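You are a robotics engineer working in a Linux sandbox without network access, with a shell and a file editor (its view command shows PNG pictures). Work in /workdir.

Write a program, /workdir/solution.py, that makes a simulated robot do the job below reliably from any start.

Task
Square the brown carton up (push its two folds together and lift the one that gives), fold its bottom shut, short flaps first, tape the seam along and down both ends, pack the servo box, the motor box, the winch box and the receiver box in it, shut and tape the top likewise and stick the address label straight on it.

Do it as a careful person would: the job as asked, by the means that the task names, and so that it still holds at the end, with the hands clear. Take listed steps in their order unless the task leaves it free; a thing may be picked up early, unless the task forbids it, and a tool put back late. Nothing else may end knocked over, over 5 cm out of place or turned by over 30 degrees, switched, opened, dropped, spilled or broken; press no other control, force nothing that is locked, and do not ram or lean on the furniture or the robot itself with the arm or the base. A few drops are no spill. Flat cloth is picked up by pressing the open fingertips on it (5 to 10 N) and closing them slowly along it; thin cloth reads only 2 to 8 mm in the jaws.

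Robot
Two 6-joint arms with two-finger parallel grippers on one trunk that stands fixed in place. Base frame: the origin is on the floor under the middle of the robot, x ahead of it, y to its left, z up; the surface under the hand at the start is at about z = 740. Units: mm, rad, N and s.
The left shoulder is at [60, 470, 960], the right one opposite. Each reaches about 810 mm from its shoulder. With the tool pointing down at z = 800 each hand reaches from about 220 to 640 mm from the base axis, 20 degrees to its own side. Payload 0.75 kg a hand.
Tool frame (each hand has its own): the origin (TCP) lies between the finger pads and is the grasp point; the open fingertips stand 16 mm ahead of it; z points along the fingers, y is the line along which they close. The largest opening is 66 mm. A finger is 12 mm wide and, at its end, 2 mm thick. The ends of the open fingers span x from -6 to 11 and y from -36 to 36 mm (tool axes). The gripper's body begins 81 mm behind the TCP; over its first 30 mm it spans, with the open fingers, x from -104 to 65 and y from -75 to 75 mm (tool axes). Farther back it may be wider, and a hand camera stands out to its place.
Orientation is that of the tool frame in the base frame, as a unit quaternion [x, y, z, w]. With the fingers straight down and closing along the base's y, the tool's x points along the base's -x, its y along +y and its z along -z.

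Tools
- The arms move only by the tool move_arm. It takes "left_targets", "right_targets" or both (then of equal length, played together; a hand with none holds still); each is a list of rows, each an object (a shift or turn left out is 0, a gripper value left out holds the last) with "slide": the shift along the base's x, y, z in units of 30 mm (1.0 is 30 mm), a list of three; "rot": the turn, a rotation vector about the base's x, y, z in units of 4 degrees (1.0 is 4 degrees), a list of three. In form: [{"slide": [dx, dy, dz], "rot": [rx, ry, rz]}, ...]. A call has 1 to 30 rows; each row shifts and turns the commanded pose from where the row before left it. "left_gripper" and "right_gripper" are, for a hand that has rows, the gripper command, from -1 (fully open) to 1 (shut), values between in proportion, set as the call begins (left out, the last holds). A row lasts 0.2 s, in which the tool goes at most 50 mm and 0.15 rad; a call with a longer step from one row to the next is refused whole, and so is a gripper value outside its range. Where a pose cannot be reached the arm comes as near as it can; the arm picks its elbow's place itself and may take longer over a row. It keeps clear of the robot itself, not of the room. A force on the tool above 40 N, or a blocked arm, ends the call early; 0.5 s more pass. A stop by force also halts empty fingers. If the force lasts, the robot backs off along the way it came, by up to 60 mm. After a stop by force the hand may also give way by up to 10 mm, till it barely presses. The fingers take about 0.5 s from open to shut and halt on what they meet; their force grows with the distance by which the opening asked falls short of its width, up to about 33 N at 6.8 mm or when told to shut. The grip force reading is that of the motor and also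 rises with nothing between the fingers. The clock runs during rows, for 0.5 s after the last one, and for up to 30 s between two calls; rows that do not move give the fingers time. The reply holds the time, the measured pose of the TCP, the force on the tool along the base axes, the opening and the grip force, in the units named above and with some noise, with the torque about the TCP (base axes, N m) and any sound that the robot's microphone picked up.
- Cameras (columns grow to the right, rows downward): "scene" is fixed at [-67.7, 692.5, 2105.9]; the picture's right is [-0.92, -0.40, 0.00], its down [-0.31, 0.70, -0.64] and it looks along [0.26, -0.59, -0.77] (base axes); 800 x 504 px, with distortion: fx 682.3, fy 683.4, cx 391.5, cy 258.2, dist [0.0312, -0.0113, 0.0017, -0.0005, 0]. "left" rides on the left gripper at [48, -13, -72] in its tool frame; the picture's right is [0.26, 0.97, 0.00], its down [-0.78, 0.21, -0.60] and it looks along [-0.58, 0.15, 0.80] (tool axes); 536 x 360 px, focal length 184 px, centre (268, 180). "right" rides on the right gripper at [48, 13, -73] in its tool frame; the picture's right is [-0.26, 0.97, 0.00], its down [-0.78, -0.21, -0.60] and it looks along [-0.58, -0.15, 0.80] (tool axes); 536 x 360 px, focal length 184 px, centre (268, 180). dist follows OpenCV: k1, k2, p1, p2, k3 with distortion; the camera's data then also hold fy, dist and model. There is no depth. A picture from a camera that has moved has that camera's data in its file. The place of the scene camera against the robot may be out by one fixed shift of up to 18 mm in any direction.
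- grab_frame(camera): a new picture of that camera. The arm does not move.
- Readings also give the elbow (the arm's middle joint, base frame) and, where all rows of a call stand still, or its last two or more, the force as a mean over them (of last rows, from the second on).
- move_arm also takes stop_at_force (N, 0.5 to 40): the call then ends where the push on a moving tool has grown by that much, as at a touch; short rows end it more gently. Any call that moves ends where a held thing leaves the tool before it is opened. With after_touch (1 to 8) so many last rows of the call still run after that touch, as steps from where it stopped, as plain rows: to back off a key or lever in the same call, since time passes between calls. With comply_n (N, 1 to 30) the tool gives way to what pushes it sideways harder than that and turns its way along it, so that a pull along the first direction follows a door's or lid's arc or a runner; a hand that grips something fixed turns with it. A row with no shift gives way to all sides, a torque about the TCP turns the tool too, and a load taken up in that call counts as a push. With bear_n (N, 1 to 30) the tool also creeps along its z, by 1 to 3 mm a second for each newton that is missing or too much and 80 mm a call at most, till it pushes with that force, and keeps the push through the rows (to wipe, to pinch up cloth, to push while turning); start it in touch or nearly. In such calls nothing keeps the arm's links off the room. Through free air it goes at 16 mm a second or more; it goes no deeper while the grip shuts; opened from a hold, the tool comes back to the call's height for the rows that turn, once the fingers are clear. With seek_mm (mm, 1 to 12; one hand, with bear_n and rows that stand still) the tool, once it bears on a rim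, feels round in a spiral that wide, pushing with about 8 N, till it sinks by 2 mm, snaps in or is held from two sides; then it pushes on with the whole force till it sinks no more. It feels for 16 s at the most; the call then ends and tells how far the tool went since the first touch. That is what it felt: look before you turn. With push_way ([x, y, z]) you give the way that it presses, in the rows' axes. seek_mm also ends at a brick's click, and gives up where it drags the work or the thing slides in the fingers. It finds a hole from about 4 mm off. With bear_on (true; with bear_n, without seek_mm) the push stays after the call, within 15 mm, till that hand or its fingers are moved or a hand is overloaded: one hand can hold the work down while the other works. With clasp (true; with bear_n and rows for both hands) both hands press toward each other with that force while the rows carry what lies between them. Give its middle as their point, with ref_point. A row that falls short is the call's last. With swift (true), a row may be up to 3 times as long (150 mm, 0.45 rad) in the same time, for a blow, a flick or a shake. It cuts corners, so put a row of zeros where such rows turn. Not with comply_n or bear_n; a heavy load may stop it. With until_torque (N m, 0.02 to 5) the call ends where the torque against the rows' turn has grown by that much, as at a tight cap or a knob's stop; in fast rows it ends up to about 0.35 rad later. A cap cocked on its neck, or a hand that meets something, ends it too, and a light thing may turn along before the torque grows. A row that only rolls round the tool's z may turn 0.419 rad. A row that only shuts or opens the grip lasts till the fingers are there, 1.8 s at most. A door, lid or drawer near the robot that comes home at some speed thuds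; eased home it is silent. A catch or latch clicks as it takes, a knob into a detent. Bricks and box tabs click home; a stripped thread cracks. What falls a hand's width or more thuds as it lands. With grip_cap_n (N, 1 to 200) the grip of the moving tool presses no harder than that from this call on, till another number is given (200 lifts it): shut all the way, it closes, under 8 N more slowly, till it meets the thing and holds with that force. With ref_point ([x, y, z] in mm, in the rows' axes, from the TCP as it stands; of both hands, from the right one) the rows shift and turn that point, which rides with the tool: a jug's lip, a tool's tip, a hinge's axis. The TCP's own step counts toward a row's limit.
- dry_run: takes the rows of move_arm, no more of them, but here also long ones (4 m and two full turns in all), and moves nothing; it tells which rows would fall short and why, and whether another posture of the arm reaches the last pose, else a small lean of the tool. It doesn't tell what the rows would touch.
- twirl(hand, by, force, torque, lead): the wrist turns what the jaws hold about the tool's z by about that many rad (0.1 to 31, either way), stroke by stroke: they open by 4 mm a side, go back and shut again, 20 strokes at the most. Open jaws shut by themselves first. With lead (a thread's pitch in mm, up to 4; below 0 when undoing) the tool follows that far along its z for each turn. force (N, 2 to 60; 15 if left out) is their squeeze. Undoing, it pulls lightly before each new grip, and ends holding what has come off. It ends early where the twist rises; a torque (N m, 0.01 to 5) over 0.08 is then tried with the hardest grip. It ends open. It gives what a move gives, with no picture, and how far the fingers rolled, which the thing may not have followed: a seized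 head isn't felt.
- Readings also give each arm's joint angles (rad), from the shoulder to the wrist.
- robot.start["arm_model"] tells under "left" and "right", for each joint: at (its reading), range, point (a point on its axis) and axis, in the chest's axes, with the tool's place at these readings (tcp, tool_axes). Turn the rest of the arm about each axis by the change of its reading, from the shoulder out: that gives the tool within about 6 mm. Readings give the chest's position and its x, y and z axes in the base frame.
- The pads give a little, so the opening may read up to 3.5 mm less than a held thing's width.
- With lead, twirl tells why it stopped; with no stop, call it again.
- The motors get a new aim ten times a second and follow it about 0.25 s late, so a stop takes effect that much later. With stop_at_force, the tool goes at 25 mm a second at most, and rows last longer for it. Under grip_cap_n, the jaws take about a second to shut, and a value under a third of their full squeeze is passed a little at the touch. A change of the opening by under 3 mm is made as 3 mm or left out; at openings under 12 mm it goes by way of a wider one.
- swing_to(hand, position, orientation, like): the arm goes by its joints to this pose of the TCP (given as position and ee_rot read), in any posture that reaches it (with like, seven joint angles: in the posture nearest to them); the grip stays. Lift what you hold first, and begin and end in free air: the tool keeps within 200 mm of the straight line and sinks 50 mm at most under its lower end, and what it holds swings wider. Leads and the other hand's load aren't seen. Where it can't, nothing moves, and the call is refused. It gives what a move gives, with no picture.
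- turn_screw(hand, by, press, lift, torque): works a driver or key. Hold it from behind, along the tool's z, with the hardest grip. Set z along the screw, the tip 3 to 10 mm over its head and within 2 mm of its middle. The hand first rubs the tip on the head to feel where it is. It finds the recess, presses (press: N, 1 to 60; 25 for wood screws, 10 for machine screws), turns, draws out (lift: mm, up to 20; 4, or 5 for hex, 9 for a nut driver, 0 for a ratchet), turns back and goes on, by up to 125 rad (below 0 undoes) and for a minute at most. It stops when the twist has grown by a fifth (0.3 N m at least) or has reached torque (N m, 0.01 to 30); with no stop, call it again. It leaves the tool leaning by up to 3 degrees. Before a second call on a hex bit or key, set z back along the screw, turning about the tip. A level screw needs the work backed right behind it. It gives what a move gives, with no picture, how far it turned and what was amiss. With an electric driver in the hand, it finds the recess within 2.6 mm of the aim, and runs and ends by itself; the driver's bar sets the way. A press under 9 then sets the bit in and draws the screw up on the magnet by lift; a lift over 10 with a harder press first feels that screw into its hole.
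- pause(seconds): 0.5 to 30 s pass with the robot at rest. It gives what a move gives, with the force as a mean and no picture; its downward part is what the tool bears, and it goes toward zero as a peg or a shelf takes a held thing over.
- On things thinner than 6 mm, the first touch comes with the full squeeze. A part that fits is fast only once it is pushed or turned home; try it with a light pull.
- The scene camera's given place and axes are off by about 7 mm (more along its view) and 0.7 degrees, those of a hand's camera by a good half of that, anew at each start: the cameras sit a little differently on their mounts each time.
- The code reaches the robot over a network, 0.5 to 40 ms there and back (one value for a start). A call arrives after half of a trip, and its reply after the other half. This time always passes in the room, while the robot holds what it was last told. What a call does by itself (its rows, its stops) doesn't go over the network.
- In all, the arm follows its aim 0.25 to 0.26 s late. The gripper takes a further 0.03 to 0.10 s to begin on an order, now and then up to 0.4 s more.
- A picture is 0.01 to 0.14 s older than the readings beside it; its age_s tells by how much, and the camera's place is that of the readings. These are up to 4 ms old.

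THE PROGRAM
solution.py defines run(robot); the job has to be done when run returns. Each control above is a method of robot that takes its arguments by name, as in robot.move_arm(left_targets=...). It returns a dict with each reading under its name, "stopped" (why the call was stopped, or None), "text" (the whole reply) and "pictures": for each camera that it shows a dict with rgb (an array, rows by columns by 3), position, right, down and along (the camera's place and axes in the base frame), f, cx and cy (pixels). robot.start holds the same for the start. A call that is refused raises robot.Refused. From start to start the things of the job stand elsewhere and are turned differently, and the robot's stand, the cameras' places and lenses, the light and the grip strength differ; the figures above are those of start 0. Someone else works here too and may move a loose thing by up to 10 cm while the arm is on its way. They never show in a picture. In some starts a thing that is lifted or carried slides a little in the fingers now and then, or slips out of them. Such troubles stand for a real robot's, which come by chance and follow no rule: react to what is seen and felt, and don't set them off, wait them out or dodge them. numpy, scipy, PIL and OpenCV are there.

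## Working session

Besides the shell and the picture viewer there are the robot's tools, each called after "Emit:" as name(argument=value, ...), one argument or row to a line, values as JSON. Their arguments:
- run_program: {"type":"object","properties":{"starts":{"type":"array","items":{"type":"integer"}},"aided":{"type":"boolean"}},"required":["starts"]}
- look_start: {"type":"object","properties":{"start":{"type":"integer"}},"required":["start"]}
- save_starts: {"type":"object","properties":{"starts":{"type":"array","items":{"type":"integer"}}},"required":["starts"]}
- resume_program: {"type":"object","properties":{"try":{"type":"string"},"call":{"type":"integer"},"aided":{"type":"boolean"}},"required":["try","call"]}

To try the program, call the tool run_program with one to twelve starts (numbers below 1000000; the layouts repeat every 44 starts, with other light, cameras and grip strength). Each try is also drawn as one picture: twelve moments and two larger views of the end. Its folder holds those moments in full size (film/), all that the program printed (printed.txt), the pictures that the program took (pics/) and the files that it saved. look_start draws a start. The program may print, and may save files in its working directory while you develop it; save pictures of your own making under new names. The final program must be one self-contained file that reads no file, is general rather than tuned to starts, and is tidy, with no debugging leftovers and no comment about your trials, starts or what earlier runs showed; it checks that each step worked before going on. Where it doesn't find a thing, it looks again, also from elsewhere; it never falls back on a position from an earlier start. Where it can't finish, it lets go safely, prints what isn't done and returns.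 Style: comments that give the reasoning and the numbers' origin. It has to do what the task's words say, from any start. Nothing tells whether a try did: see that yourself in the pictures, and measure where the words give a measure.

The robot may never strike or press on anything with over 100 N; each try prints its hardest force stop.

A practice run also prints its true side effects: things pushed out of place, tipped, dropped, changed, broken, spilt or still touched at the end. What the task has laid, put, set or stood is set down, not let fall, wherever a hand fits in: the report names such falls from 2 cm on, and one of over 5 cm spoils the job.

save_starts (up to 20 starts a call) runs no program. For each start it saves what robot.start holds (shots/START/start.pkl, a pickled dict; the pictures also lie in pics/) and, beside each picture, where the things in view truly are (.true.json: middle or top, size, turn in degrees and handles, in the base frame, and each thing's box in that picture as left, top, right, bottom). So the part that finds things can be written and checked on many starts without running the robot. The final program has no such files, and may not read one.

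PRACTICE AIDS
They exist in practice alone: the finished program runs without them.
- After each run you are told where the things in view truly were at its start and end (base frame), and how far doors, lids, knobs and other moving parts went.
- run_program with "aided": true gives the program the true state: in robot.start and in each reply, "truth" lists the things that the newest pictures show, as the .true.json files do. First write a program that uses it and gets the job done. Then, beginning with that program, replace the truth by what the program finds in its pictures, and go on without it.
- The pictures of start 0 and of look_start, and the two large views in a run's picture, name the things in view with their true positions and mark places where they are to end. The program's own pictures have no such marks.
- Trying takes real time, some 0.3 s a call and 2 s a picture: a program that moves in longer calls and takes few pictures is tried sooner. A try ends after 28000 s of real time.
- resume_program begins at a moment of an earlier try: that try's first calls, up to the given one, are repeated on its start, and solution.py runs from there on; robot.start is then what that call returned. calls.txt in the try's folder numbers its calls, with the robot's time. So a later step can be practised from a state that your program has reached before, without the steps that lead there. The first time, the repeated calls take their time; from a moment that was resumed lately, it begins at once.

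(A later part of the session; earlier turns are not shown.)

```bash
cd /workdir; cat src/p3_room.py src/p4_plan.py
```

```text
# ---------------------------------------------------------------- what is in the way

class Block:
    """A box: pose of its middle and its half sizes."""

    def __init__(self, pose, size):
        self.pose, self.half = pose, np.asarray(size, float) / 2


def span(pose, low, high):
    """The block between two corners given in `pose`."""
    low, high = np.asarray(low, float), np.asarray(high, float)
    return Block(pose @ Pose((low + high) / 2), np.abs(high - low))


class Blocks:
    """Many blocks, asked at once."""

    def __init__(self, blocks):
        self.R = np.array([b.pose.R for b in blocks])
        self.p = np.array([b.pose.p @ b.pose.R for b in blocks])[:, None]
        self.half = np.array([b.half for b in blocks])[:, None]

    def clearance(self, balls):
        d = np.abs(balls[:, :3] @ self.R - self.p) - self.half
        return (np.sqrt((np.maximum(d, 0) ** 2).sum(-1)) + np.minimum(d.max(-1), 0) - balls[:, 3]).min()


def apart(a, b):
    return (np.linalg.norm(a[:, None, :3] - b[None, :, :3], axis=2) - a[:, None, 3] - b[None, :, 3]).min()


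# ---------------------------------------------------------------- the carton

# Sizes between the creases, measured on the pictures. The carton's frame has its origin in the
# middle of the front wall's outer face; x runs from the bottom to the top, y along the wall to the
# left, z toward the back wall. Lying flat or squared up, its axes are about the robot's.
LONG, WIDE, HIGH, FLAP, CARD = 240.0, 170.0, 101.0, 85.0, 4.0
WALLS = ('front', 'left', 'back', 'right')


class Carton:
    """Its pose, the angle between front and left wall, and how far each flap is folded in."""

    def __init__(self, pose, shear=np.pi / 2, folds=None):
        self.pose, self.shear, self.folds = pose, shear, dict(folds or {})

    @staticmethod
    def standing(place, yaw, up, shear=np.pi / 2, folds=None):
        """On the table with the end `up` uppermost; at yaw 0 its left wall is on the left."""
        way = 1 if up == 'bottom' else -1
        foot = HIGH / 2 + (FLAP if up == 'bottom' else CARD)
        R = rz(yaw) @ ry(way * np.pi / 2)
        return Carton(placed(Carton(Pose(), shear).middle + X * way * foot, R, vec(*place[:2], TABLE)), shear, folds)

    @property
    def middle(self):
        return self.pose([0, -WIDE / 2 * np.cos(self.shear), WIDE / 2 * np.sin(self.shear) + CARD / 2])

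    @property
    def yaw(self):
        return np.arctan2(-self.pose.R[0, 1], self.pose.R[1, 1])

    @property
    def up(self):
        """The end that is uppermost, or None while it lies."""
        return None if abs(self.pose.R[2, 0]) < 0.7 else 'top' if self.pose.R[2, 0] > 0 else 'bottom'

    def swing_to(self, yaw):
        """The least turn to a yaw; the carton looks the same from the front and from behind."""
        return (yaw - self.yaw + np.pi / 2) % np.pi - np.pi / 2

    def near(self, place, yaw, mm, degrees):
        return np.linalg.norm(self.middle[:2] - place) < mm and abs(self.swing_to(yaw)) < degrees * RAD

    def moved(self, motion):
        return Carton(motion @ self.pose, self.shear, self.folds)

    def sheared(self, shear):
        """Lying, it keeps its lower wall; standing, its middle."""
        other = Carton(self.pose, shear, self.folds)
        return other.moved(Pose(self.middle - other.middle)) if self.up else other

    @property
    def rim(self):
        """The middle of a standing carton's upper rim; x runs along the seam, away from the left arm."""
        along = self.pose.R[:, 1] * np.sign(self.pose.R[:, 1] @ vec(0.6, -0.8, 0))
        return Pose(self.middle + Z * HIGH / 2, frame(Z, x=along))

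    def folded(self, folds):
        return Carton(self.pose, self.shear, {**self.folds, **folds})

    def plates(self):
        """Walls and flaps as name: (pose, length, height).

        A plate's y runs along its crease from the pose's origin, x away from it, z into the carton.
        """
        up = vec(0, -np.cos(self.shear), np.sin(self.shear)) * WIDE
        corners = [vec(0, -LONG / 2, CARD / 2), vec(0, LONG / 2, CARD / 2)]
        corners += [corners[1] + up, corners[0] + up]
        plates = {}
        for k, wall in enumerate(WALLS):
            a, b = corners[k], corners[(k + 1) % 4]
            length, short = (WIDE, True) if k % 2 else (LONG, False)
            along = (b - a) / length
            middle = self.pose @ Pose((a + b) / 2, np.column_stack([X, along, vec(0, -along[2], along[1])]))
            plates[wall] = middle @ Pose((-HIGH / 2, 0, 0)), length, HIGH
            for end, R in (('top', np.eye(3)), ('bottom', rz(np.pi))):
                crease = Pose(R[:, 0] * (HIGH / 2 - CARD * short), R @ ry(-self.folds.get((wall, end), 0.0)))
                plates[wall, end] = middle @ crease, length - 5, FLAP
        return plates

    def plate(self, name):
        return self.plates()[name][0]

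    @property
    def upper_flaps(self):
        """In the order of folding: the short ones on the left and right, then the long ones at the rim's +y and -y."""
        inward, R = {wall: self.plate(wall).R[:, 2] for wall in WALLS}, self.rim.R
        return [(max(WALLS, key=lambda wall: inward[wall] @ way), self.up) for way in (R[:, 0], -R[:, 0], -R[:, 1], R[:, 1])]

    def fold(self, flap):
        """In degrees."""
        return self.folds.get(flap, 0) / RAD

    def blocks(self, without=()):
        return [span(pose, (0, -length / 2, -CARD / 2), (height, length / 2, CARD / 2))
                for name, (pose, length, height) in self.plates().items() if name not in without]

# ---------------------------------------------------------------- finding a way

def between(poses, step=25.0):
    """The poses with more of them put in between."""
    out = [poses[0]]
    for a, b in zip(poses, poses[1:]):
        d, angle = a.gap(b)
        n = int(np.ceil(max(1, d / step, angle * 200 / step)))
        out += [a.toward(b, (i + 1) / n) for i in range(n)]
    return out


class Space:
    """How clear an arm's postures are of the things, the table and the other arm."""

    def __init__(self, body, arm, blocks):
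        self.arm, self.other = arm, body.other(arm).balls()
        self.blocks = Blocks(list(blocks) + [span(Pose(), (-400, -1200, 600), (1400, 1200, TABLE))]
                             + [span(Pose(), (-400, -700, 600), (175, 700, 820))]
                             + [span(a.shoulder, (-100, -75, -250), (60, 75, -70)) for a in body.arms])

    def room(self, q):
        balls = self.arm.balls(q)
        return min(self.blocks.clearance(balls), apart(balls, self.other) - 10)

    def free(self, a, b, need):
        """Whether the straight way in the joints keeps the clearance that `need` asks for."""
        n = int(np.abs(b - a) @ REACH / 18) + 2
        steps = (a + t * (b - a) for t in np.random.default_rng(0).permutation(np.linspace(0, 1, n)))
        return all(self.room(q) >= need(q) for q in steps)

    def way(self, a, b, margin):
        """Postures from a to b. Near ends that are tight themselves the margin is eased."""
        ends = [(q, self.room(q) - 1.5) for q in (a, b)]

        def need(q):
            return min([margin] + [r + 0.08 * max(0, np.abs(q - e) @ REACH - 30) for e, r in ends])

        rng = np.random.default_rng(1)
        trees = [[(a, None)], [(b, None)]]
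        path = [a, b] if self.free(a, b, need) else None
        for k in range(2500):
            if path:
                break
            mine, theirs = trees[k % 2], trees[1 - k % 2]
            aim = mine[rng.integers(len(mine))][0] + rng.normal(size=6) * rng.choice([25, 60, 130]) / REACH
            if k % 3 == 0:
                here = self.arm.forward(mine[-1][0])
                aim = self.arm.follow(here.shifted(Z * rng.uniform(20, 120) - here.R[:, 2] * rng.uniform(0, 60)),
                             mine[-1][0])
            near = min(mine, key=lambda node: np.abs(node[0] - aim) @ REACH)
            if joint_room(aim) < 0.1 or aim[4] * np.sign(a[4]) < 0.25 or not self.free(near[0], aim, need):
                continue
            mine.append((aim, near))
            meet = min(theirs, key=lambda node: np.abs(node[0] - aim) @ REACH)
            if self.free(aim, meet[0], need):
                halves = [[], []]
                for half, node in zip(halves, (mine[-1], meet)):
                    while node:
                        half.append(node[0])
                        node = node[1]
                path = (halves[0][::-1] + halves[1])[::1 if k % 2 == 0 else -1]
        if not path:
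            raise Trouble('the %s arm finds no free way' % self.arm.hand)
        short = [0]
        while short[-1] < len(path) - 1:
            i = short[-1]
            short.append(next(j for j in range(len(path) - 1, i, -1)
                              if j == i + 1 or self.free(path[i], path[j], need)))
        return [path[i] for i in short]

    def gate(self, a, b, margin):
        """A posture between a and b with room to swing the wrist through straight."""
        level = a[4] / (a[4] - b[4])
        for lift in (0, 0.25, 0.5):
            for t in sorted(np.linspace(0, 1, 7), key=lambda t: abs(t - level)):
                ends = [a + t * (b - a) - vec(0, lift, 0, 0, 0, 0) for _ in range(2)]
                ends[0][4], ends[1][4] = 0.35 * np.sign(a[4]), 0.35 * np.sign(b[4])
                if joint_room(ends[0]) > 0.1 and self.free(*ends, lambda q: margin + 10):
                    return ends[0]
        raise Trouble('the %s arm has no room to turn its wrist over' % self.arm.hand)


# About how far the hand's parts go, in mm, for a radian of each joint.
REACH = vec(550, 550, 450, 180, 250, 110)


def swing(body, arm, way, step=35.0):
    """Moves the arm through these postures, straight in its joints."""
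    track = []
    for a, b in zip(way, way[1:]):
        poses = [arm.forward(a + t * (b - a)) for t in np.linspace(0, 1, 9)]
        d, angle = np.max([p.gap(n) for p, n in zip(poses, poses[1:])], axis=0) * 8
        n = int(np.ceil(max(1, d / step, angle * 280 / step, np.abs(b - a).max() * 250 / step)))
        track += [a + (b - a) * (i + 1) / n for i in range(n)]
    if body.play({arm: track}):
        raise Trouble('the %s arm met something on its way' % arm.hand)


def retreat(body, arm, *shifts, step=18.0):
    """Takes the fingertips away by these steps. Where the wrist would come straight or to a stop, it is kept stiff."""
    way = [arm.joints]
    for shift in shifts:
        n = int(np.linalg.norm(shift) / 20) + 1
        for _ in range(n):
            before = way[-1]
            aim = arm.forward(before).shifted(shift / n)
            q = arm.follow(aim, before)
            if (q[4] * np.sign(before[4]) < min(0.3, abs(before[4])) or joint_room(q) < min(0.08, joint_room(before))
                    or arm.slack(aim) < 8):
                q = before.copy()
                for _ in range(5):
                    J = arm.jacobian(q)[:3]
                    q[:3] += np.linalg.solve(J @ J.T + 900 * np.eye(3), J @ (aim(TIP) - arm.forward(q)(TIP)))
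            way.append(q)
    swing(body, arm, way, step + 3)


def travel(body, arm, goal, blocks, margin=22.0, within=None, step=35.0):
    """Takes the arm round the things to a posture, or to a pose in the nearest posture."""
    if isinstance(goal, Pose):
        choice = arm.postures(goal)
        if not choice:
            raise Trouble('the %s arm cannot reach its place' % arm.hand)
        goal = min(choice, key=lambda q: np.abs(q - arm.joints) @ REACH)
    space = Space(body, arm, blocks)

    # Next to a straight wrist the tool's poses do not tell the two rolls apart. So the wrist goes
    # through straight in a call of its own, with nothing else moving, and the outcome is checked.
    for attempt in range(4):
        if arm.joints[4] * goal[4] > 0:
            break
        if attempt == 3:
            raise Trouble('the %s wrist does not turn over' % arm.hand)
        swing(body, arm, space.way(arm.joints, space.gate(arm.joints, goal, margin), margin), step)
        swing(body, arm, [arm.joints, arm.joints * vec(1, 1, 1, 1, -1, 1)], step)
    swing(body, arm, space.way(arm.joints, goal, margin), step)
    if within:
        end = arm.forward(goal)
        if max(np.multiply(arm.pose.gap(end), (1, 150))) > within:
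            body.go(arm, end, within=within)


Plan = namedtuple('Plan', 'arm path posture room')


def choose(body, arm, options, blocks, work=(), beyond=(), enough=15.0, step=30.0):
    """The best of several lists of poses, with the posture to begin it in and its clearance.

    `blocks` must be kept clear of all along; `work` is what the fingers are meant to touch, so only
    the rest of the hand must keep clear of it, and only in the first two poses. Poses `beyond`
    the path's end need only be within reach.
    """
    space = Space(body, arm, blocks)
    work = Blocks(work) if work else None
    best = None
    for poses in options:
        for q in arm.postures(poses[0]):
            dense = between(poses, step)
            track = arm.traced(q, dense)
            if not track or not arm.traced(track[-1], between([poses[-1], *beyond], step)):
                continue
            # Soft joints track badly at full stretch, next to a stop and with a straight wrist.
            score = -np.abs(q - arm.joints) @ REACH / 700
            score -= max(0, 35 - min(arm.slack(p) for p in poses)) / 4
            score -= max(0, 0.3 - min(joint_room(t) for t in track)) * 25
            score -= max(0, 0.4 - min(abs(t[4]) for t in track)) * 50
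            room = enough
            for k, t in enumerate(track):
                if best and score + room < best[0]:
                    break
                balls = arm.balls(t)
                body_balls = balls[balls[:, 3] > 6]
                room = min(room, space.blocks.clearance(body_balls), apart(balls, space.other) - 5)
                if work and k <= len(between(poses[:2], step)) - 1:
                    room = min(room, work.clearance(balls[balls[:, 3] > 11.5]))
            if not best or score + room > best[0]:
                best = score + room, Plan(arm, poses, q, room)
    if not best:
        raise Trouble('the %s arm has no posture for its next step' % arm.hand)
    return best[1]


def possible(plan, cases):
    """What `plan` gives for those cases that it can deal with."""
    found = []
    for case in cases:
        try:
            found.append(plan(case))
        except Trouble as trouble:
            last = trouble
    if not found:
        raise last
    return found
```

```bash
cd /workdir; cat src/p5_eye.py
```

```text
# ---------------------------------------------------------------- seeing

# Colours as red, green and blue, where the grey table has 1 in each.
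PAINTS = {'table': (1, 1, 1), 'card': (1.22, 0.98, 0.69), 'wood': (1.4, 1.18, 0.88), 'dark': (0.3, 0.3, 0.3),
          'white': (1.6, 1.6, 1.6), 'orange': (1.05, 0.66, 0.26), 'red': (1.2, 0.42, 0.38), 'blue': (0.5, 0.72, 1.1),
          'green': (0.5, 0.85, 0.52), 'yellow': (1.45, 1.22, 0.3)}
PAINT = {name: k for k, name in enumerate(PAINTS)}
# Brightness and two colour differences. Shadows on grey change the first alone.
CHANNELS = np.array([[1 / 3, 1 / 3, 1 / 3], [1, -1, 0], [0, 1, -1]])
LOOKS = np.array(list(PAINTS.values())) @ CHANNELS.T


class Unknown:
    """Numbers that the pictures are to tell; each begins at 0 and may be off by about its spread."""

    def __init__(self, spread):
        self.spread = np.array(spread, float)
        self.x = np.zeros(len(self.spread))

    def varied(self, function):
        """What the function gives with each free number raised by a little, in turn."""
        found = []
        for k in np.flatnonzero(self.spread):
            self.x[k] += LITTLE
            found.append(function())
            self.x[k] -= LITTLE
        return found


LITTLE = 0.01


class Solid:
    """A convex body of one colour."""

    def __init__(self, corners, paint):
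        self.corners, self.paint = np.array(corners, float), PAINT[paint]
        planes = ConvexHull(self.corners).equations
        self.planes = planes[np.unique(planes.round(3) + 0.0, axis=0, return_index=True)[1]]
        on = np.abs(self.corners @ self.planes[:, :3].T + self.planes[:, 3]) < 0.02
        self.edges = np.array([self.corners[[i, j]] for i in range(len(on)) for j in range(i) if (on[i] & on[j]).sum() > 1])


def cuboid(low, high, paint):
    return Solid(list(product(*zip(low, high))), paint)


class Thing(Unknown):
    """Solids that move as one, about a first guess of their pose."""

    def __init__(self, solids, guess, spread=(0,) * 6):
        super().__init__(spread)
        self.solids, self.guess = solids, guess

    @property
    def pose(self):
        return Pose(self.guess.p + self.x[:3], turn(self.x[3:6] * RAD) @ self.guess.R)

    def poses(self):
        return [self.pose] * len(self.solids)

    def move(self, motion):
        self.guess = motion @ self.pose
        self.x[:6] = 0


def stacked(things):
    """Axes and places of all the things' solids."""
    poses = [pose for thing in things for pose in thing.poses()]
    return np.array([pose.R for pose in poses]), np.array([pose.p for pose in poses])


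class View:
    """A picture without distortion or colour cast. `camera` gives its pose from the `unknowns`."""

    def __init__(self, picture, grey, camera, unknowns=()):
        rgb = np.asarray(picture['rgb'], np.float32)
        self.f, self.centre = picture['f'], vec(picture['cx'], picture['cy'])
        if picture.get('dist') is not None:
            ideal, real = ([[self.f, 0, self.centre[0]], [0, fy, self.centre[1]], [0, 0, 1]] for fy in (self.f, picture['fy']))
            rgb = cv2.undistort(rgb, np.array(real), np.array(picture['dist'], float), None, np.array(ideal))
        self.image = (rgb / grey @ CHANNELS.T).astype(np.float32)
        self.camera, self.unknowns = camera, list(unknowns)
        self.clear = np.zeros(rgb.shape[:2], np.float32)      # 0 where the robot is in the way
        self.clear[3:-3, 3:-3] = 1

    def frozen(self):
        """The same view with the camera taken as known."""
        view, camera = copy(self), self.camera()
        view.camera, view.unknowns = lambda: camera, []
        return view

    def pixels(self, points, camera=None):
        local = (camera or self.camera()).local(points)
        return self.f * local[..., :2] / np.maximum(local[..., 2:], 1) + self.centre

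    def blank(self, image, points, camera, grow=0):
        """Sets all within the outline round these points to 0."""
        outline = cv2.convexHull(np.clip(self.pixels(points, camera), -5000, 5000).round().astype(np.int32))
        cv2.fillConvexPoly(image, outline, 0)
        cv2.polylines(image, [outline], True, 0, 2 * grow + 1)

    def hide_balls(self, balls):
        camera = self.camera()
        ring = np.array([rz(a)[0] for a in np.arange(8) * np.pi / 4]) * 1.1
        for *middle, radius in balls[camera.local(balls[:, :3])[:, 2] > balls[:, 3]]:
            self.blank(self.clear, middle + ring @ frame(middle - camera.p, x=camera.R[:, 0]).T * (radius + 3), camera)

    def likeness(self, paint):
        """How much each pixel has this colour, from 0 to 1. Glare makes colours paler."""
        image = cv2.blur(self.image, (3, 3))
        tint = image[..., 1:] / (image[..., :1] + 0.04)
        own = (LOOKS[paint, 1:] / LOOKS[paint, 0]).astype(np.float32)
        if not own.any():
            return np.clip(image[..., 0] / LOOKS[paint, 0], 0, 1) ** 2 * (np.abs(tint).sum(-1) < 0.25)
        strength = np.linalg.norm(own)
        nearest = np.clip(tint @ own / strength ** 2, 0.75, 1.25)[..., None] * own
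        return np.exp(-((tint - nearest) ** 2).sum(-1) / (0.02 + 0.22 * strength) ** 2)

    def cast(self, things, pixels):
        """Depth, solid (or -1) and face normal of what shows at these pixels."""
        camera = self.camera()
        rays = np.column_stack([(pixels - self.centre) / self.f, np.ones(len(pixels))]) @ np.linalg.inv(camera.R)
        depth, which, normal = np.full(len(rays), np.inf), np.full(len(rays), -1), np.zeros((len(rays), 3))
        solids = [pair for thing in things for pair in zip(thing.solids, thing.poses())]
        for k, (solid, pose) in enumerate(solids):
            normals = solid.planes[:, :3] @ pose.R.T
            slope = normals @ rays.T + 1e-12
            t = -(solid.planes[:, 3] + normals @ (camera.p - pose.p))[:, None] / slope
            entries = np.where(slope < 0, t, -np.inf)
            entry = entries.max(0)
            hit = (entry > 0) & (entry < depth) & (entry < np.where(slope > 0, t, np.inf).min(0))
            depth[hit], which[hit], normal[hit] = entry[hit], k, normals[entries[:, hit].argmax(0)]
        return depth, which, normal


def sampled(image, pixels):
    """The image between its pixels; 0 outside."""
    flat = np.clip(pixels.reshape(-1, 2), -9, 2000).astype(np.float32)
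    flat = np.resize(flat, (len(flat) // 1000 + 1, 1000, 2))
    values = cv2.remap(image, flat, None, cv2.INTER_LINEAR).reshape(-1, *image.shape[2:])
    return values[:pixels[..., 0].size].reshape(pixels.shape[:-1] + image.shape[2:])


class Edges:
    """Points on those edges of the things that should show in a view, and how the picture changes across them."""

    def __init__(self, view, things, sought, reach):
        self.view, camera = view, view.camera()
        solids = [solid for thing in things for solid in thing.solids]
        self.owner = np.array([k for k, thing in enumerate(things) for _ in thing.solids])
        R, p = stacked(things)
        index = np.concatenate([[k] * len(s.edges) for k, s in enumerate(solids) if things[self.owner[k]] in sought])
        ends = np.concatenate([s.edges for k, s in enumerate(solids) if things[self.owner[k]] in sought])
        # A point for every 6 pixels of an edge, but no nearer together than 4 mm.
        world = ends @ R[index].transpose(0, 2, 1) + p[index, None]
        apart_px = np.linalg.norm(np.diff(view.pixels(world), axis=1)[:, 0], axis=1)
        counts = np.minimum(apart_px / 6, np.linalg.norm(ends[:, 1] - ends[:, 0], axis=1) / 4).round().astype(int)
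        edge = np.repeat(np.arange(len(ends)), counts)
        part = (np.arange(len(edge)) - np.repeat(np.cumsum(counts) - counts, counts) + 0.5) / counts[edge]
        self.solid, self.local = index[edge], ends[edge, 0] + part[:, None] * (ends[edge, 1] - ends[edge, 0])
        points = self.points(R, p)
        self.at, self.depth = view.pixels(points), camera.local(points)[:, 2]
        along = view.pixels(points + 0.01 * (world[edge, 1] - world[edge, 0])) - self.at
        # A step across is a pixel, or up to three where a thing is so near that a pixel is under 1.4 mm.
        self.across = along[:, ::-1] * (1, -1) / (np.linalg.norm(along, axis=1, keepdims=True) + 1e-9)
        self.across *= np.clip(1.4 * view.f / np.maximum(self.depth, 20), 1, 3)[:, None]
        self.keep((self.depth > 20) & (sampled(view.clear, self.at) > 0.99))

        # What lies on either side tells whether an edge shows, and as a change of colour or of shade alone.
        here, a, b = (view.cast(things, self.at + side * self.across) for side in (0, -1.2, 1.2))
        paints = np.array([solid.paint for solid in solids] + [PAINT['table']])
        self.change = LOOKS[paints[b[1]]] - LOOKS[paints[a[1]]]
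        self.change[np.abs(self.change[:, 1:]).sum(1) > 0.3, 0] = 0
        self.plain = ~self.change.any(1)
        stepped = np.abs(np.minimum(a[0], 5000) - np.minimum(b[0], 5000)) > 15 + 0.05 * self.depth
        creased = (a[1] >= 0) & (b[1] >= 0) & (((a[2] * b[2]).sum(1) < 0.7) | stepped)
        self.keep((here[0] > self.depth - 2) & (~self.plain | creased & (reach < 8)))

        self.step = np.linalg.norm(self.across, axis=1)
        self.grain = view.f / self.depth / self.step      # steps to a millimetre
        self.offsets = np.arange(-reach, reach + 1.0)
        line = self.at[:, None] + np.arange(-reach - 2, reach + 3)[:, None] * self.across[:, None]
        beside = self.across[:, None, ::-1] * (1.5, -1.5)
        profile = sum(sampled(view.image, line + k * beside) for k in (-1, 0, 1)) / 3
        slope = (profile[:, 3:-1] - profile[:, 1:-3] + (profile[:, 4:] - profile[:, :-4]) / 2) / 1.5
        light = np.clip((profile[:, 4:, 0] + profile[:, :-4, 0]) / 2, 0.35, 1.0)
        expected = self.change / ((self.change ** 2).sum(1, keepdims=True) + 1e-9)
        self.strength = np.where(self.plain[:, None], np.abs(slope[..., 0]) * 2, (slope @ expected[..., None])[..., 0]) / light
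        clear = sampled(view.clear, line)
        self.strength *= (clear[:, 4:] > 0.99) & (clear[:, :-4] > 0.99)

    def keep(self, wanted):
        for name in ('solid', 'local', 'at', 'depth', 'across', 'change', 'plain'):
            if hasattr(self, name):
                setattr(self, name, getattr(self, name)[wanted])

    def points(self, R, p):
        return (R[self.solid] @ self.local[..., None])[..., 0] + p[self.solid]

    def place(self, R, p, camera):
        """How many steps across each point has moved since the picture was read."""
        return ((self.view.pixels(self.points(R, p), camera) - self.at) * self.across).sum(1) / self.step ** 2

    def match(self, place, width):
        """How far each point is from the likeliest edge within about `width` steps, and how distinct that edge is."""
        before, peak, after = self.strength[:, :-2], self.strength[:, 1:-1], self.strength[:, 2:]
        miss = self.offsets[1:-1] + 0.5 * (before - after) / np.minimum(before + after - 2 * peak, -1e-6) - place[:, None]
        distinct = np.clip((peak - 0.12) / 0.35, 0, 1) * (peak >= before) * (peak > after)
        trust = distinct / (1 + (miss / width) ** 2) ** 2
        best = np.arange(len(miss)), (trust * np.sqrt(np.clip(peak, 0, 1))).argmax(1)
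        return np.where(trust[best] > 0, miss[best], 0), trust[best]


class Match(namedtuple('Match', 'shown part doubt')):
    """How many points of a thing's colour edges should show, what part of them does, and by about
    how many mm (a degree counts as one) its pose may be off."""

    @property
    def score(self):
        return self.part * self.shown / (self.shown + 10)

    @property
    def sure(self):
        return self.score > 0.5 and self.doubt < 4

    @property
    def refuted(self):
        return self.shown > 25 and self.part < 0.45


def fit(views, things, sought, widths=(8, 4, 2, 1.2)):
    """Moves the sought things and the views' unknowns till the edges match, looking ever less far for them."""
    unknowns = list({id(u): u for u in [*sought, *(u for view in views for u in view.unknowns)]}.values())
    free = [(u, k) for u in unknowns for k in np.flatnonzero(u.spread)]
    columns = {id(u): [j for j, (owner, _) in enumerate(free) if owner is u] for u in unknowns}
    prior = np.array([u.spread[k] ** -2 for u, k in free])
    for width in widths:
        edges = [Edges(view, things, sought, int(2 * width + 2)) for view in views]
        for _ in range(4):
            normal, pull = np.diag(prior), -prior * [u.x[k] for u, k in free]
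            R, p = stacked(things)
            moved = [pair for thing in sought for pair in thing.varied(lambda: stacked(things))]
            for edge in edges:
                view, camera = edge.view, edge.view.camera()
                place = edge.place(R, p, camera)
                miss, trust = edge.match(place, width)
                cameras = [c for u in view.unknowns for c in u.varied(view.camera)]
                J = (np.array([edge.place(*pair, camera) for pair in moved] + [edge.place(R, p, c) for c in cameras]) - place) / LITTLE
                # Neighbouring points err alike, and the shapes are true to about a millimetre.
                weight = trust * np.where(edge.plain, 0.3, 1) / (0.5 + width + (1.5 * edge.grain) ** 2) / 2
                own = [j for u in [*sought, *view.unknowns] for j in columns[id(u)]]
                normal[np.ix_(own, own)] += J * weight @ J.T
                pull[own] += J @ (weight * miss)
            for (u, k), step in zip(free, np.linalg.solve(normal, pull)):
                u.x[k] += step
    R, p = stacked(things)
    tally = np.zeros((len(things), 2))
    for edge in edges:
        trust = edge.match(edge.place(R, p, edge.view.camera()), 1.5 + edge.grain[:, None])[1]
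        np.add.at(tally, edge.owner[edge.solid], np.column_stack([~edge.plain, (trust > 0.25) & ~edge.plain]))
    variance = np.diag(np.linalg.inv(normal))
    return [Match(shown, found / max(shown, 1), np.sqrt(sum(variance[j] for j in columns[id(thing)] if free[j][1] < 6)))
            for thing in sought for shown, found in [tally[things.index(thing)]]]


def search(views, things, thing, shifts, turns):
    """Tries the thing at all these shifts and turns about the upright. Gives the motion that puts it where its
    colour shows best, for each turn, the best first."""
    parts = [(solid, pose) for solid, pose in zip(thing.solids, thing.poses()) if solid.paint != PAINT['dark']]
    paints = {solid.paint for solid, _ in parts}
    rng = np.random.default_rng(0)
    inside = np.vstack([pose(rng.dirichlet([0.15] * len(solid.corners), 100 // len(parts)) @ solid.corners) for solid, pose in parts])
    middle = inside.mean(0)
    # The colour has to end where the thing does.
    rim = inside[ConvexHull(inside[:, :2]).vertices]
    outside = np.vstack([rim, (rim + np.roll(rim, 1, 0)) / 2])
    outside += 22 * (outside - middle) * (1, 1, 0) / np.linalg.norm((outside - middle)[:, :2], axis=1, keepdims=True)
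    points = (np.vstack([inside, outside]) - middle).astype(np.float32)
    weights = np.r_[[1 / len(inside)] * len(inside), [-0.4 / len(outside)] * len(outside)]
    scores = np.zeros((len(turns), len(shifts)))
    for view in views:
        camera = view.camera()
        like = np.max([view.likeness(paint) for paint in paints], axis=0)
        pro, contra = view.clear.copy(), view.clear.copy()
        for other in things:
            for solid, pose in zip(other.solids, other.poses()) if other is not thing else ():
                corners = pose(solid.corners)
                if camera.local(corners)[:, 2].min() > 20:
                    if any(np.abs(LOOKS[solid.paint, 1:] - LOOKS[paint, 1:]).sum() < 0.15 for paint in paints):
                        view.blank(pro, corners, camera)
                    if np.linalg.norm(corners - camera.p, axis=1).min() < np.linalg.norm(middle - camera.p) - 40:
                        view.blank(contra, corners, camera)
        evidence = cv2.blur((like * pro - 0.5 * (1 - like) * contra).astype(np.float32), (3, 3))
        places = camera.local(middle + shifts).astype(np.float32)[:, None]
        for k, angle in enumerate(turns):
            local = places + points @ (rz(angle).T @ camera.R).astype(np.float32)
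            scores[k] += sampled(evidence, view.f * local[..., :2] / np.maximum(local[..., 2:], 1) + view.centre.astype(np.float32)) @ weights
    return [placed(middle, rz(turns[k]), middle + shifts[scores[k].argmax()]) for k in np.argsort(-scores.max(1))]


def settle(views, things, thing, motions, widths=(8, 4, 2, 1.2), enough=0.75):
    """Fits the thing after each of these motions in turn till one matches well, and keeps the best match."""
    unknowns = [thing] + [u for view in views for u in view.unknowns]

    def state():
        return thing.guess, [u.x.copy() for u in unknowns]

    def restore(guess, values):
        thing.guess = guess
        for u, x in zip(unknowns, values):
            u.x[:] = x

    first, best = state(), None
    for motion in motions:
        restore(*first)
        thing.move(motion)
        match = fit(views, things, [thing], widths)[0]
        if not best or match.score > best[0].score:
            best = match, state()
        if match.score > enough:
            break
    restore(*best[1])
    return best[0]


def patch(x, y, step):
    """Shifts along the table, up to x and y either way."""
    return np.array([(u, v, 0) for u in np.arange(-(x // step), x // step + 1) for v in np.arange(-(y // step), y // step + 1)]) * step
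```

```bash
cd /workdir; cat src/p6_things.py src/p7_know.py
```

```text
# ---------------------------------------------------------------- the things' shapes

def drum(middle, radius, low, high, paint):
    ring = [(middle[0] + radius * np.cos(a), middle[1] + radius * np.sin(a)) for a in np.arange(20) * np.pi / 10]
    return Solid([(x, y, z) for x, y in ring for z in (low, high)], paint)


def centred(size, paint):
    return cuboid(-np.array(size) / 2, np.array(size) / 2, paint)


def finger(side, width):
    """The front 46 mm of a finger, a wedge with a knife edge, as its pictures show it."""
    corners = [(x, 0, 16) for x in (-2.4, 8)] + [(x, y, -30) for x in (-18, 16.7) for y in (4.2, 21.9)]
    return (np.array(corners) + Y * width / 2) * (1, side, 1)


# Sizes as measured on pictures. The goods, in the order of the task, lie with their long side along y.
GOODS = {'servo box': 'blue', 'motor box': 'red', 'winch box': 'green', 'receiver box': 'yellow'}
SIZES = {'servo box': (48, 66, 32), 'motor box': (44, 68, 40), 'winch box': (46, 64, 36), 'receiver box': (44, 60, 24),
         'board': (190, 200, 9), 'label': (114, 76, 0.5)}
SHAPES = {name: [centred(SIZES[name], paint)] for name, paint in {**GOODS, 'board': 'wood', 'label': 'white'}.items()}
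# The feeder, in the frame of the label that lies on it.
SHAPES['feeder'] = SHAPES['label'] + [cuboid((-33, -60, -75), (85, 60, -1), 'dark')]
# The tape gun lying on its side: origin in its middle, x toward the roller, z up.
SHAPES['tape gun'] = [drum((40, 7.5), 55, -24, 24, 'orange'), drum((40, 7.5), 36, -25, 26, 'red'),
                      cuboid((-154, -29, -15), (-22, -8, 15), 'red')]
ON_TABLE = vec(1, 1, 0, 0, 0, 0.5)      # a spread for what can only slide and turn


class CartonThing(Thing):
    """The carton with its shear and its flaps' angles as further unknowns."""

    FLAPS = list(product(WALLS, ('top', 'bottom')))
    PLATES = [cuboid((0, -length / 2, -CARD / 2), (height, length / 2, CARD / 2), 'card')
              for _, length, height in Carton(Pose()).plates().values()]

    def __init__(self, carton, spread=(0,) * 6, shear=0, flaps=None):
        super().__init__(self.PLATES, Pose(carton.middle), [*spread, shear] + [(flaps or {}).get(f, 0) for f in self.FLAPS])
        self.first = Carton(self.guess.inv() @ carton.pose, carton.shear, carton.folds)

    @property
    def carton(self):
        first = self.first
        folds = {flap: first.folds.get(flap, 0) + x * RAD for flap, x in zip(self.FLAPS, self.x[7:])}
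        return Carton(self.pose @ first.pose, first.shear + self.x[6] * RAD, folds)

    def poses(self):
        return [pose for pose, _, _ in self.carton.plates().values()]


# ---------------------------------------------------------------- the cameras

def nominal_mount(hand):
    s = SIDE[hand]
    return Pose((48.3, -12.75 * s, -72.6), frame((-0.577, 0.153 * s, 0.802), x=(0.256 * s, 0.967, 0)))


def table_grey(pictures):
    """The table's colour in a camera: of all that is neither dark nor glaring, it is the bluest wide patch."""
    rgb = np.concatenate([cv2.blur(p['rgb'], (5, 5))[::4, ::4].reshape(-1, 3) for p in pictures]).astype(float) + 1
    light = rgb.mean(1)
    rgb = rgb[(light > 0.5 * np.percentile(light, 80)) & (rgb.max(1) < 240)]
    blueness = rgb[:, 2] / rgb[:, 0]
    low, high = np.percentile(blueness, (80, 95))
    return np.median(rgb[(blueness >= low) & (blueness <= high)], axis=0)


class Eyes:
    """The three cameras, with the errors of their places, of their lenses and of the joints' readings."""

    def __init__(self, body):
        self.body = body
        self.grey = {}
        self.slack = 0      # by how many mm the scene camera may yield to the hands' cameras
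        self.joints = {hand: Unknown([1.6] * 6 + [3.5, 3.5, 2, 0.25, 0.25, 0]) for hand in SIDE}      # see Arm.correct
        # Shift and turn of each camera, and per cent of its focal length.
        self.errors = {name: Unknown([3] * 3 + [0.3] * 3 + [1.5]) for name in SIDE}
        self.errors['scene'] = Unknown([12] * 3 + [0.6] * 3 + [1])

    def error(self, name):
        x = self.errors[name].x
        return nudge(x) @ Pose(R=np.diag([1 + x[6] / 100] * 2 + [1]))

    def shoot(self, name):
        """A picture, with the arms as they stood."""
        return name, self.body.robot.grab_frame(camera=name)['pictures'][name], [arm.bare() for arm in self.body.arms]

    def view(self, name, picture, arms):
        if name == 'scene':
            given = Pose(picture['position'], np.column_stack([picture[k] for k in ('right', 'down', 'along')]))
            stray = Unknown([self.slack] * 3 + [0] * 3)
            view = View(picture, self.grey[name], lambda: given @ nudge(stray.x) @ self.error(name), [stray, self.errors[name]])
        else:
            own, errors, mount = next(arm for arm in arms if arm.hand == name), self.joints[name], nominal_mount(name)
            stray = Unknown([0.8] * 3 + [0.13] * 3)      # what play and sag leave over
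            view = View(picture, self.grey[name], lambda: own.correct(errors.x).pose @ nudge(stray.x) @ mount @ self.error(name),
                        [stray, errors, self.errors[name]])
        for arm in arms:
            balls = arm.correct(self.joints[arm.hand].x).balls()
            own_hand = len(hand_balls(0)) * (arm.hand == name)
            view.hide_balls(balls[own_hand:])
            for side in (1, -1) if own_hand else ():
                root = [(x, side * (arm.width / 2 + y), z) for x, y, z in
                        ((19, 42, -42), (-26, 6, -62), (-26, 45, -62), (15, 6, -66), (19, 45, -62))]
                view.blank(view.clear, arm.pose(np.vstack([finger(side, arm.width), root])), view.camera(), 4)
        return view

    def own_fingers(self, hand, pictures):
        """A view and a thing that tie a camera to its open fingers, which alone stay dark in all its pictures.

        They are put high up, out of the way of all else.
        """
        aloft = Pose((0, 5000 * SIDE[hand], 5000))
        fingers = Thing([Solid(finger(side, OPEN), 'dark') for side in (1, -1)], aloft)
        for solid in fingers.solids:
            solid.edges = solid.edges[solid.edges[..., 2].max(1) > 0]
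        picture = dict(pictures[0], rgb=np.percentile([p['rgb'] for p in pictures], 75, axis=0))
        return View(picture, self.grey[hand], lambda: aloft @ nominal_mount(hand) @ self.error(hand), [self.errors[hand]]), fingers


# Postures that look at the table from many sides, picked so that together they tell each joint's error.
SURVEY = {'left': [(0.2, 0.8, 1.0, 1.1, 1.5, 2.3), (0.5, 0.7, 1.1, 0.6, 1.6, 0.4), (1.5, 0.6, 1.2, -0.7, 1.1, 1.6),
                   (1.3, 0.2, 2.1, -1.3, 0.7, -1.2), (0.7, 0.0, 2.2, 1.6, 0.6, 0.3), (0.3, 0.5, 1.4, 0.6, 1.2, -2.0)],
          'right': [(0.0, -0.1, 2.4, 1.1, 1.1, 0.3), (1.6, -0.3, 2.7, -1.2, 1.1, 0.3), (1.2, 0.8, 0.9, -0.7, 1.6, -0.6),
                    (1.5, 0.9, 1.0, -1.0, 1.9, -2.0), (0.3, 0.7, 1.0, 0.3, 1.7, -2.5), (0.3, 0.6, 1.2, 0.1, 1.6, -1.5),
                    (0.5, 0.3, 1.8, -0.6, 1.7, 0.2), (-0.2, -0.5, 2.7, 0.9, 0.7, -2.0)]}
PARKED = {'left': vec(-0.5, -0.5, 2.1, 0, 1.2, 0), 'right': vec(-0.2, -0.5, 2.1, 0, 1.2, 0)}
# Before anything is found: the height of the things on the table, the leaflet behind them and the wall on the right.
UNSEEN_ROOM = [span(Pose(), (150, -900, 600), (1000, 900, 830)), span(Pose(), (-400, -1200, 400), (1200, -680, 2000)),
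               span(Pose((610, 0, TABLE), ry(25 * RAD)), (0, -600, 0), (300, 200, 320))]


def survey(body, eyes):
    shots = []
    body.hands({arm: OPEN for arm in body.arms})
    for arm in body.arms:
        travel(body, arm, PARKED[arm.hand], UNSEEN_ROOM, margin=45, step=45)
    for arm in body.arms:
        shots.append(eyes.shoot('scene'))
        for q in SURVEY[arm.hand]:
            travel(body, arm, vec(*q), UNSEEN_ROOM, margin=45, step=45)
            shots.append(eyes.shoot(arm.hand))
        shots.append(eyes.shoot('scene'))
        travel(body, arm, PARKED[arm.hand], UNSEEN_ROOM, margin=45, step=45)
    return shots + [eyes.shoot('right')]


def calibrate(eyes, shots):
    """Finds the things in the survey's pictures, and with them the errors of the joints and cameras."""
    pictures = {name: [picture for camera, picture, _ in shots if camera == name] for name in eyes.errors}
    eyes.grey = {name: table_grey(pictures[name]) for name in pictures}
    near, fingers = map(list, zip(*[eyes.own_fingers(hand, pictures[hand]) for hand in SIDE]))
    fit(near, fingers, fingers, (12, 6, 3, 1.5))
    views = [eyes.view(*shot) for shot in shots]
    # The flat carton is wide enough to be found while the cameras are still centimetres off.
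    carton = CartonThing(Carton(Pose((430, -150, TABLE)), 3 * RAD), 25 * ON_TABLE, shear=1)
    things = [carton]
    carton.move(search(views, things, carton, patch(160, 200, 20), np.arange(-24, 25, 8) * RAD)[0])
    fit(views + near, things + fingers, things + fingers, (20, 14, 8, 4))
    views = [eyes.view(*shot) for shot in shots]
    fixed, names = [view.frozen() for view in views], ['carton']

    def add(name, place, shifts, turns):
        thing = Thing(SHAPES[name], Pose(place), 15 * ON_TABLE)
        things.append(thing)
        names.append(name)
        settle(fixed, things, thing, search(fixed, things, thing, shifts, np.array(turns) * RAD)[:5], (6, 3), 0.7)
        return thing.pose.p

    board = add('board', (390, 130, TABLE + 4.5), patch(160, 220, 14), range(-30, 31, 10))
    for name in GOODS:
        add(name, board + Z * (4.5 + SIZES[name][2] / 2), patch(120, 120, 8), range(-75, 91, 15))
    add('feeder', vec(board[0] + 185, board[1] - 20, TABLE + 75), patch(80, 120, 10), range(-30, 31, 10))
    add('tape gun', vec(500, -550, TABLE + 29), patch(220, 200, 14), range(-50, 61, 10))
    matches = fit(views + near, things + fingers, things + fingers, (5, 3, 2, 1.2))
    if matches[0].part < 0.8:
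        raise Trouble('the flat carton does not show clearly enough to set the cameras by')
    for unknown in (*eyes.joints.values(), *eyes.errors.values()):
        unknown.spread[:] = 0
    eyes.slack = 2
    return dict(zip(names, things)), dict(zip(names, matches))

# ---------------------------------------------------------------- keeping track of the things

class Moved(Trouble):
    """A thing is not where the step was planned for."""


GUN_BLOCKS = ([((-154, -30, -29), (-15, -4, 18), Pose()), ((60, -63, -29), (154, -10, 29), Pose())]
              + [((-53, -22, -29), (53, 22, 29), Pose((40, 7.5, 0), rz(k * np.pi / 4))) for k in range(4)])
GAZE = unit((-0.33, 0, 0.94))      # from a hand's camera past its open fingers, in the tool frame


class Job:
    """The robot and what is known about the things."""

    def __init__(self, robot):
        self.body = Body(robot)
        self.left, self.right = self.body.arms
        self.eyes = Eyes(self.body)
        self.carton = None
        self.last_seen = None      # the carton as the pictures last showed it
        self.places = {}           # name: pose, of what lies about
        self.packed = {}           # name: pose in the carton's frame
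        self.held = {}             # name: arm and pose in its tool frame
        self.home = {}             # name: pose at the start
        self.origin = {}           # name: pose to put it back to
        self.taped = set()         # the carton's ends

    # ---- what is where

    def pose(self, name):
        if name == 'carton':
            return Pose(self.carton.middle, self.carton.pose.R)
        if name in self.held:
            return self.held[name][0].pose @ self.held[name][1]
        return self.carton.pose @ self.packed[name] if name in self.packed else self.places[name]

    def block(self, name):
        return Block(self.pose(name), SIZES[name])

    def set_walls(self):
        """The leaflet leans back from behind the feeder, and a wall stands beyond the gun."""
        x, y, _ = self.places['feeder'].p
        self.leaflet = span(Pose((x + 95, y, TABLE), ry(25 * RAD)), (0, -540, 0), (300, -70, 320))
        self.wall = span(Pose((0, y - 870, TABLE)), (-400, -300, -300), (1200, 0, 1200))

    def room(self, without=()):
        """Everything that lies about, but for the carton."""
        feeder = self.places['feeder']
        blocks = [span(feeder, (-36, -61, -75), (88, 61, 2)), span(feeder, (-58, -39, -2), (0, 39, 2)), self.leaflet, self.wall]
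        if 'tape gun' in self.places:
            blocks += [span(self.places['tape gun'] @ part, low, high) for low, high, part in GUN_BLOCKS]
        return blocks + [self.block(name) for name in self.places if name in SIZES and name not in without]

    def everything(self):
        return self.room() + self.carton.blocks()

    def things(self, without=None):
        found = [Thing(SHAPES[name], self.pose(name)) for name in (*self.places, *self.packed, *self.held) if name != without]
        return found + [CartonThing(self.carton)] * (without != 'carton')

    # ---- looking

    def begin(self):
        things, matches = calibrate(self.eyes, survey(self.body, self.eyes))
        for arm in self.body.arms:
            arm.goal = arm.correct(self.eyes.joints[arm.hand].x).pose
        self.carton = self.last_seen = things.pop('carton').carton
        self.places = {name: thing.pose for name, thing in things.items()}
        self.set_walls()
        for name in things:
            if matches[name].score < 0.6:
                self.find(name, self.body.arms)
        self.home = dict(self.places)

    def glance(self, name):
        """Views from the scene camera, and from those hands that have the thing before their cameras."""
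        names, middle = ['scene'], self.pose(name).p
        for arm in self.body.arms:
            local = (arm.pose @ nominal_mount(arm.hand)).local(middle)
            if local[2] + (130 if name == 'carton' else 50) > 0.7 * np.linalg.norm(local[:2]):
                names.append(arm.hand)
        return [self.eyes.view(*self.eyes.shoot(camera)) for camera in names]

    def look(self, arm, point, bearings, tilts=(15, 35), distances=(300, 360)):
        """Takes an empty hand to where its camera sees a point along one of these directions; gives that view."""
        mount, options = nominal_mount(arm.hand), []
        upright = frame(GAZE, x=X).T
        for R, distance in product(leans(bearings, tilts, (0, 90, 180, 270)), distances):
            options.append([placed(mount.p, R @ upright, point - R[:, 2] * distance)] * 2)
        plan = self.plan(arm, options, self.everything(), [], enough=30)
        if plan.room < 15:
            raise Trouble('the %s hand has no room to look from there' % arm.hand)
        travel(self.body, arm, plan.posture, self.everything(), step=45)
        self.body.hands({arm: OPEN})
        return self.eyes.view(*self.eyes.shoot(arm.hand))

    def guess(self, name, spread, carton=None, pose=None):
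        """A thing as it is thought to be, free to move as far as it can."""
        if name != 'carton':
            return Thing(SHAPES[name], pose or self.pose(name), spread * (vec(1, 1, 1, 1, 1, 1) if name in self.held else ON_TABLE))
        carton = carton or self.carton
        loose = {(wall, end): 2 if end in self.taped else 10 if carton.up in (end, None) else 2
                 for wall, end in CartonThing.FLAPS if carton.shear > 10 * RAD}
        return CartonThing(carton, spread * ON_TABLE, 1 if self.taped else 6, loose)

    def accept(self, name, thing):
        if name == 'carton':
            self.carton = self.last_seen = thing.carton
        elif name in self.held:
            arm = self.held[name][0]
            self.held[name] = arm, arm.pose.inv() @ thing.pose
        elif name in self.packed:
            self.packed[name] = self.carton.pose.inv() @ thing.pose
        else:
            self.places[name] = thing.pose

    def track(self, name, views, spread=8):
        """Fits a thing near where it is thought to be, and takes that in unless the views speak against it."""
        thing = self.guess(name, spread)
        match = settle(views, self.things(name) + [thing], thing, [Pose()])
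        if match.part > 0.55:
            self.accept(name, thing)
        return match

    def states(self, name):
        """The ways in which a thing may have come to rest."""
        if name == 'carton':
            cartons = [self.carton] + [self.last_seen] * (self.last_seen is not self.carton)
            if not self.taped:
                cartons += [c.sheared(shear * RAD) for c in cartons for shear in ((65, 78, 90) if c.up else (3, 14, 28, 42, 56, 70))]
            return [self.guess(name, 15, carton=c) for c in cartons]
        pose = self.pose(name)
        if name not in GOODS:
            return [self.guess(name, 15)]
        levels = [TABLE, TABLE + SIZES['board'][2]]
        return [self.guess(name, 15)] + [self.guess(name, 15, pose=Pose((*pose.p[:2], z + np.abs(R[2]) @ SIZES[name] / 2), R))
                                         for R in (np.eye(3), ry(np.pi / 2), rx(np.pi / 2)) for z in levels]

    def hunt(self, name, views, far):
        """Searches the views for a thing in each of its states, up to `far` from where it was."""
        others, best = self.things(name), None
        views = [view.frozen() for view in views]
        step, turns = (12, range(-40, 41, 10)) if name not in GOODS else (9, range(-75, 91, 15))
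        for thing in self.states(name):
            motions = search(views, others + [thing], thing, patch(far, far, step), np.array(turns) * RAD)
            match = settle(views, others + [thing], thing, motions[:3])
            if not best or match.score > best[0].score:
                best = match, thing
            if match.score > 0.75:
                break
        if best[0].sure:
            self.accept(name, best[1])
        return best[0]

    def find(self, name, free, spread=8):
        """Makes sure of where a thing is; if need be the `free` arms go and look from other sides."""
        views = self.glance(name)
        sides = [(arm, -arm.side * bearing) for bearing in (60, 0, 120) for arm in free]
        while True:
            match = self.track(name, views, spread)
            if not (match.sure and match.part > 0.7) and match.shown > 15 and self.hunt(name, views, 130).sure:
                match = self.track(name, views, spread)
            if match.sure:
                return self.review(views, name)
            if not sides:
                raise Trouble('the %s is not to be seen' % name)
            arm, bearing = sides.pop(0)
            try:
                views.append(self.look(arm, self.pose(name).p, (bearing - 30, bearing, bearing + 30)))
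            except Trouble:
                pass

    def review(self, views, seen):
        """Others work here too: searches for whatever else ought to show in these views and does not."""
        names, things = list(self.places), self.things()
        for name, match in zip(names, fit([view.frozen() for view in views], things, things[:len(names)], [2])):
            if name != seen and match.shown > 40 and match.part < 0.25:
                self.hunt(name, views, 130)

    def confirm(self, name, *plans):
        """Looks once more from the beginning of the plans, and gives their paths, shifted with the thing."""
        before, match = self.pose(name), self.track(name, self.glance(name), 5)
        if match.refuted:
            self.find(name, [plan.arm for plan in plans])
            raise Moved
        if max(np.divide(before.gap(self.pose(name)), (8, 6 * RAD))) > 1:
            raise Moved
        return [[self.pose(name) @ before.inv() @ pose for pose in plan.path] for plan in plans]

    # ---- moving among them

    def plan(self, arm, options, keep=None, work=None, **more):
        """The best of these paths; see `choose`. The carton is the work unless told otherwise."""
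        return choose(self.body, arm, options, self.room() if keep is None else keep,
                      self.carton.blocks() if work is None else work, **more)

    def enter(self, plan):
        """Takes the arm to the beginning of a planned path."""
        if plan.room < -3:
            raise Trouble('the %s hand has no room for its next step' % plan.arm.hand)
        travel(self.body, plan.arm, plan.posture, self.everything(), margin=15, within=2)
        return plan

    def reach(self, arm, *options, **more):
        return self.enter(self.plan(arm, *options, **more))

    def bear(self, arm, force):
        """Leaves the hand pressing down."""
        self.body.play({arm: [arm.goal] * 12}, press=[arm], bear_n=force, push_way=[0, 0, -1], bear_on=True)

    def touch(self, arm):
        """Lets the fingertips down till they rest, and gives the hand's pose there."""
        self.body.push(arm, [arm.goal] * 8, bear_n=4, push_way=[0, 0, -1])
        arm.goal = arm.pose
        return arm.pose

    def take(self, name, arm, balls, pose):
        """Notes that a thing is in the jaws, at a pose in the tool frame; `balls` lie round it in its own frame."""
        del self.places[name]
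        self.held[name], arm.load = (arm, pose), np.column_stack([pose(balls[:, :3]), balls[:, 3]])

    def leave(self, name, pose=None):
        self.places[name] = pose or self.pose(name)
        self.held.pop(name)[0].load = None


def patient(step):
    """Begins a step anew when its thing turns out to have moved while the arm was on its way."""
    def again(*args):
        for _ in range(4):
            try:
                return step(*args)
            except Moved:
                pass
        raise Trouble('the work does not stay where it is seen')
    return again
```

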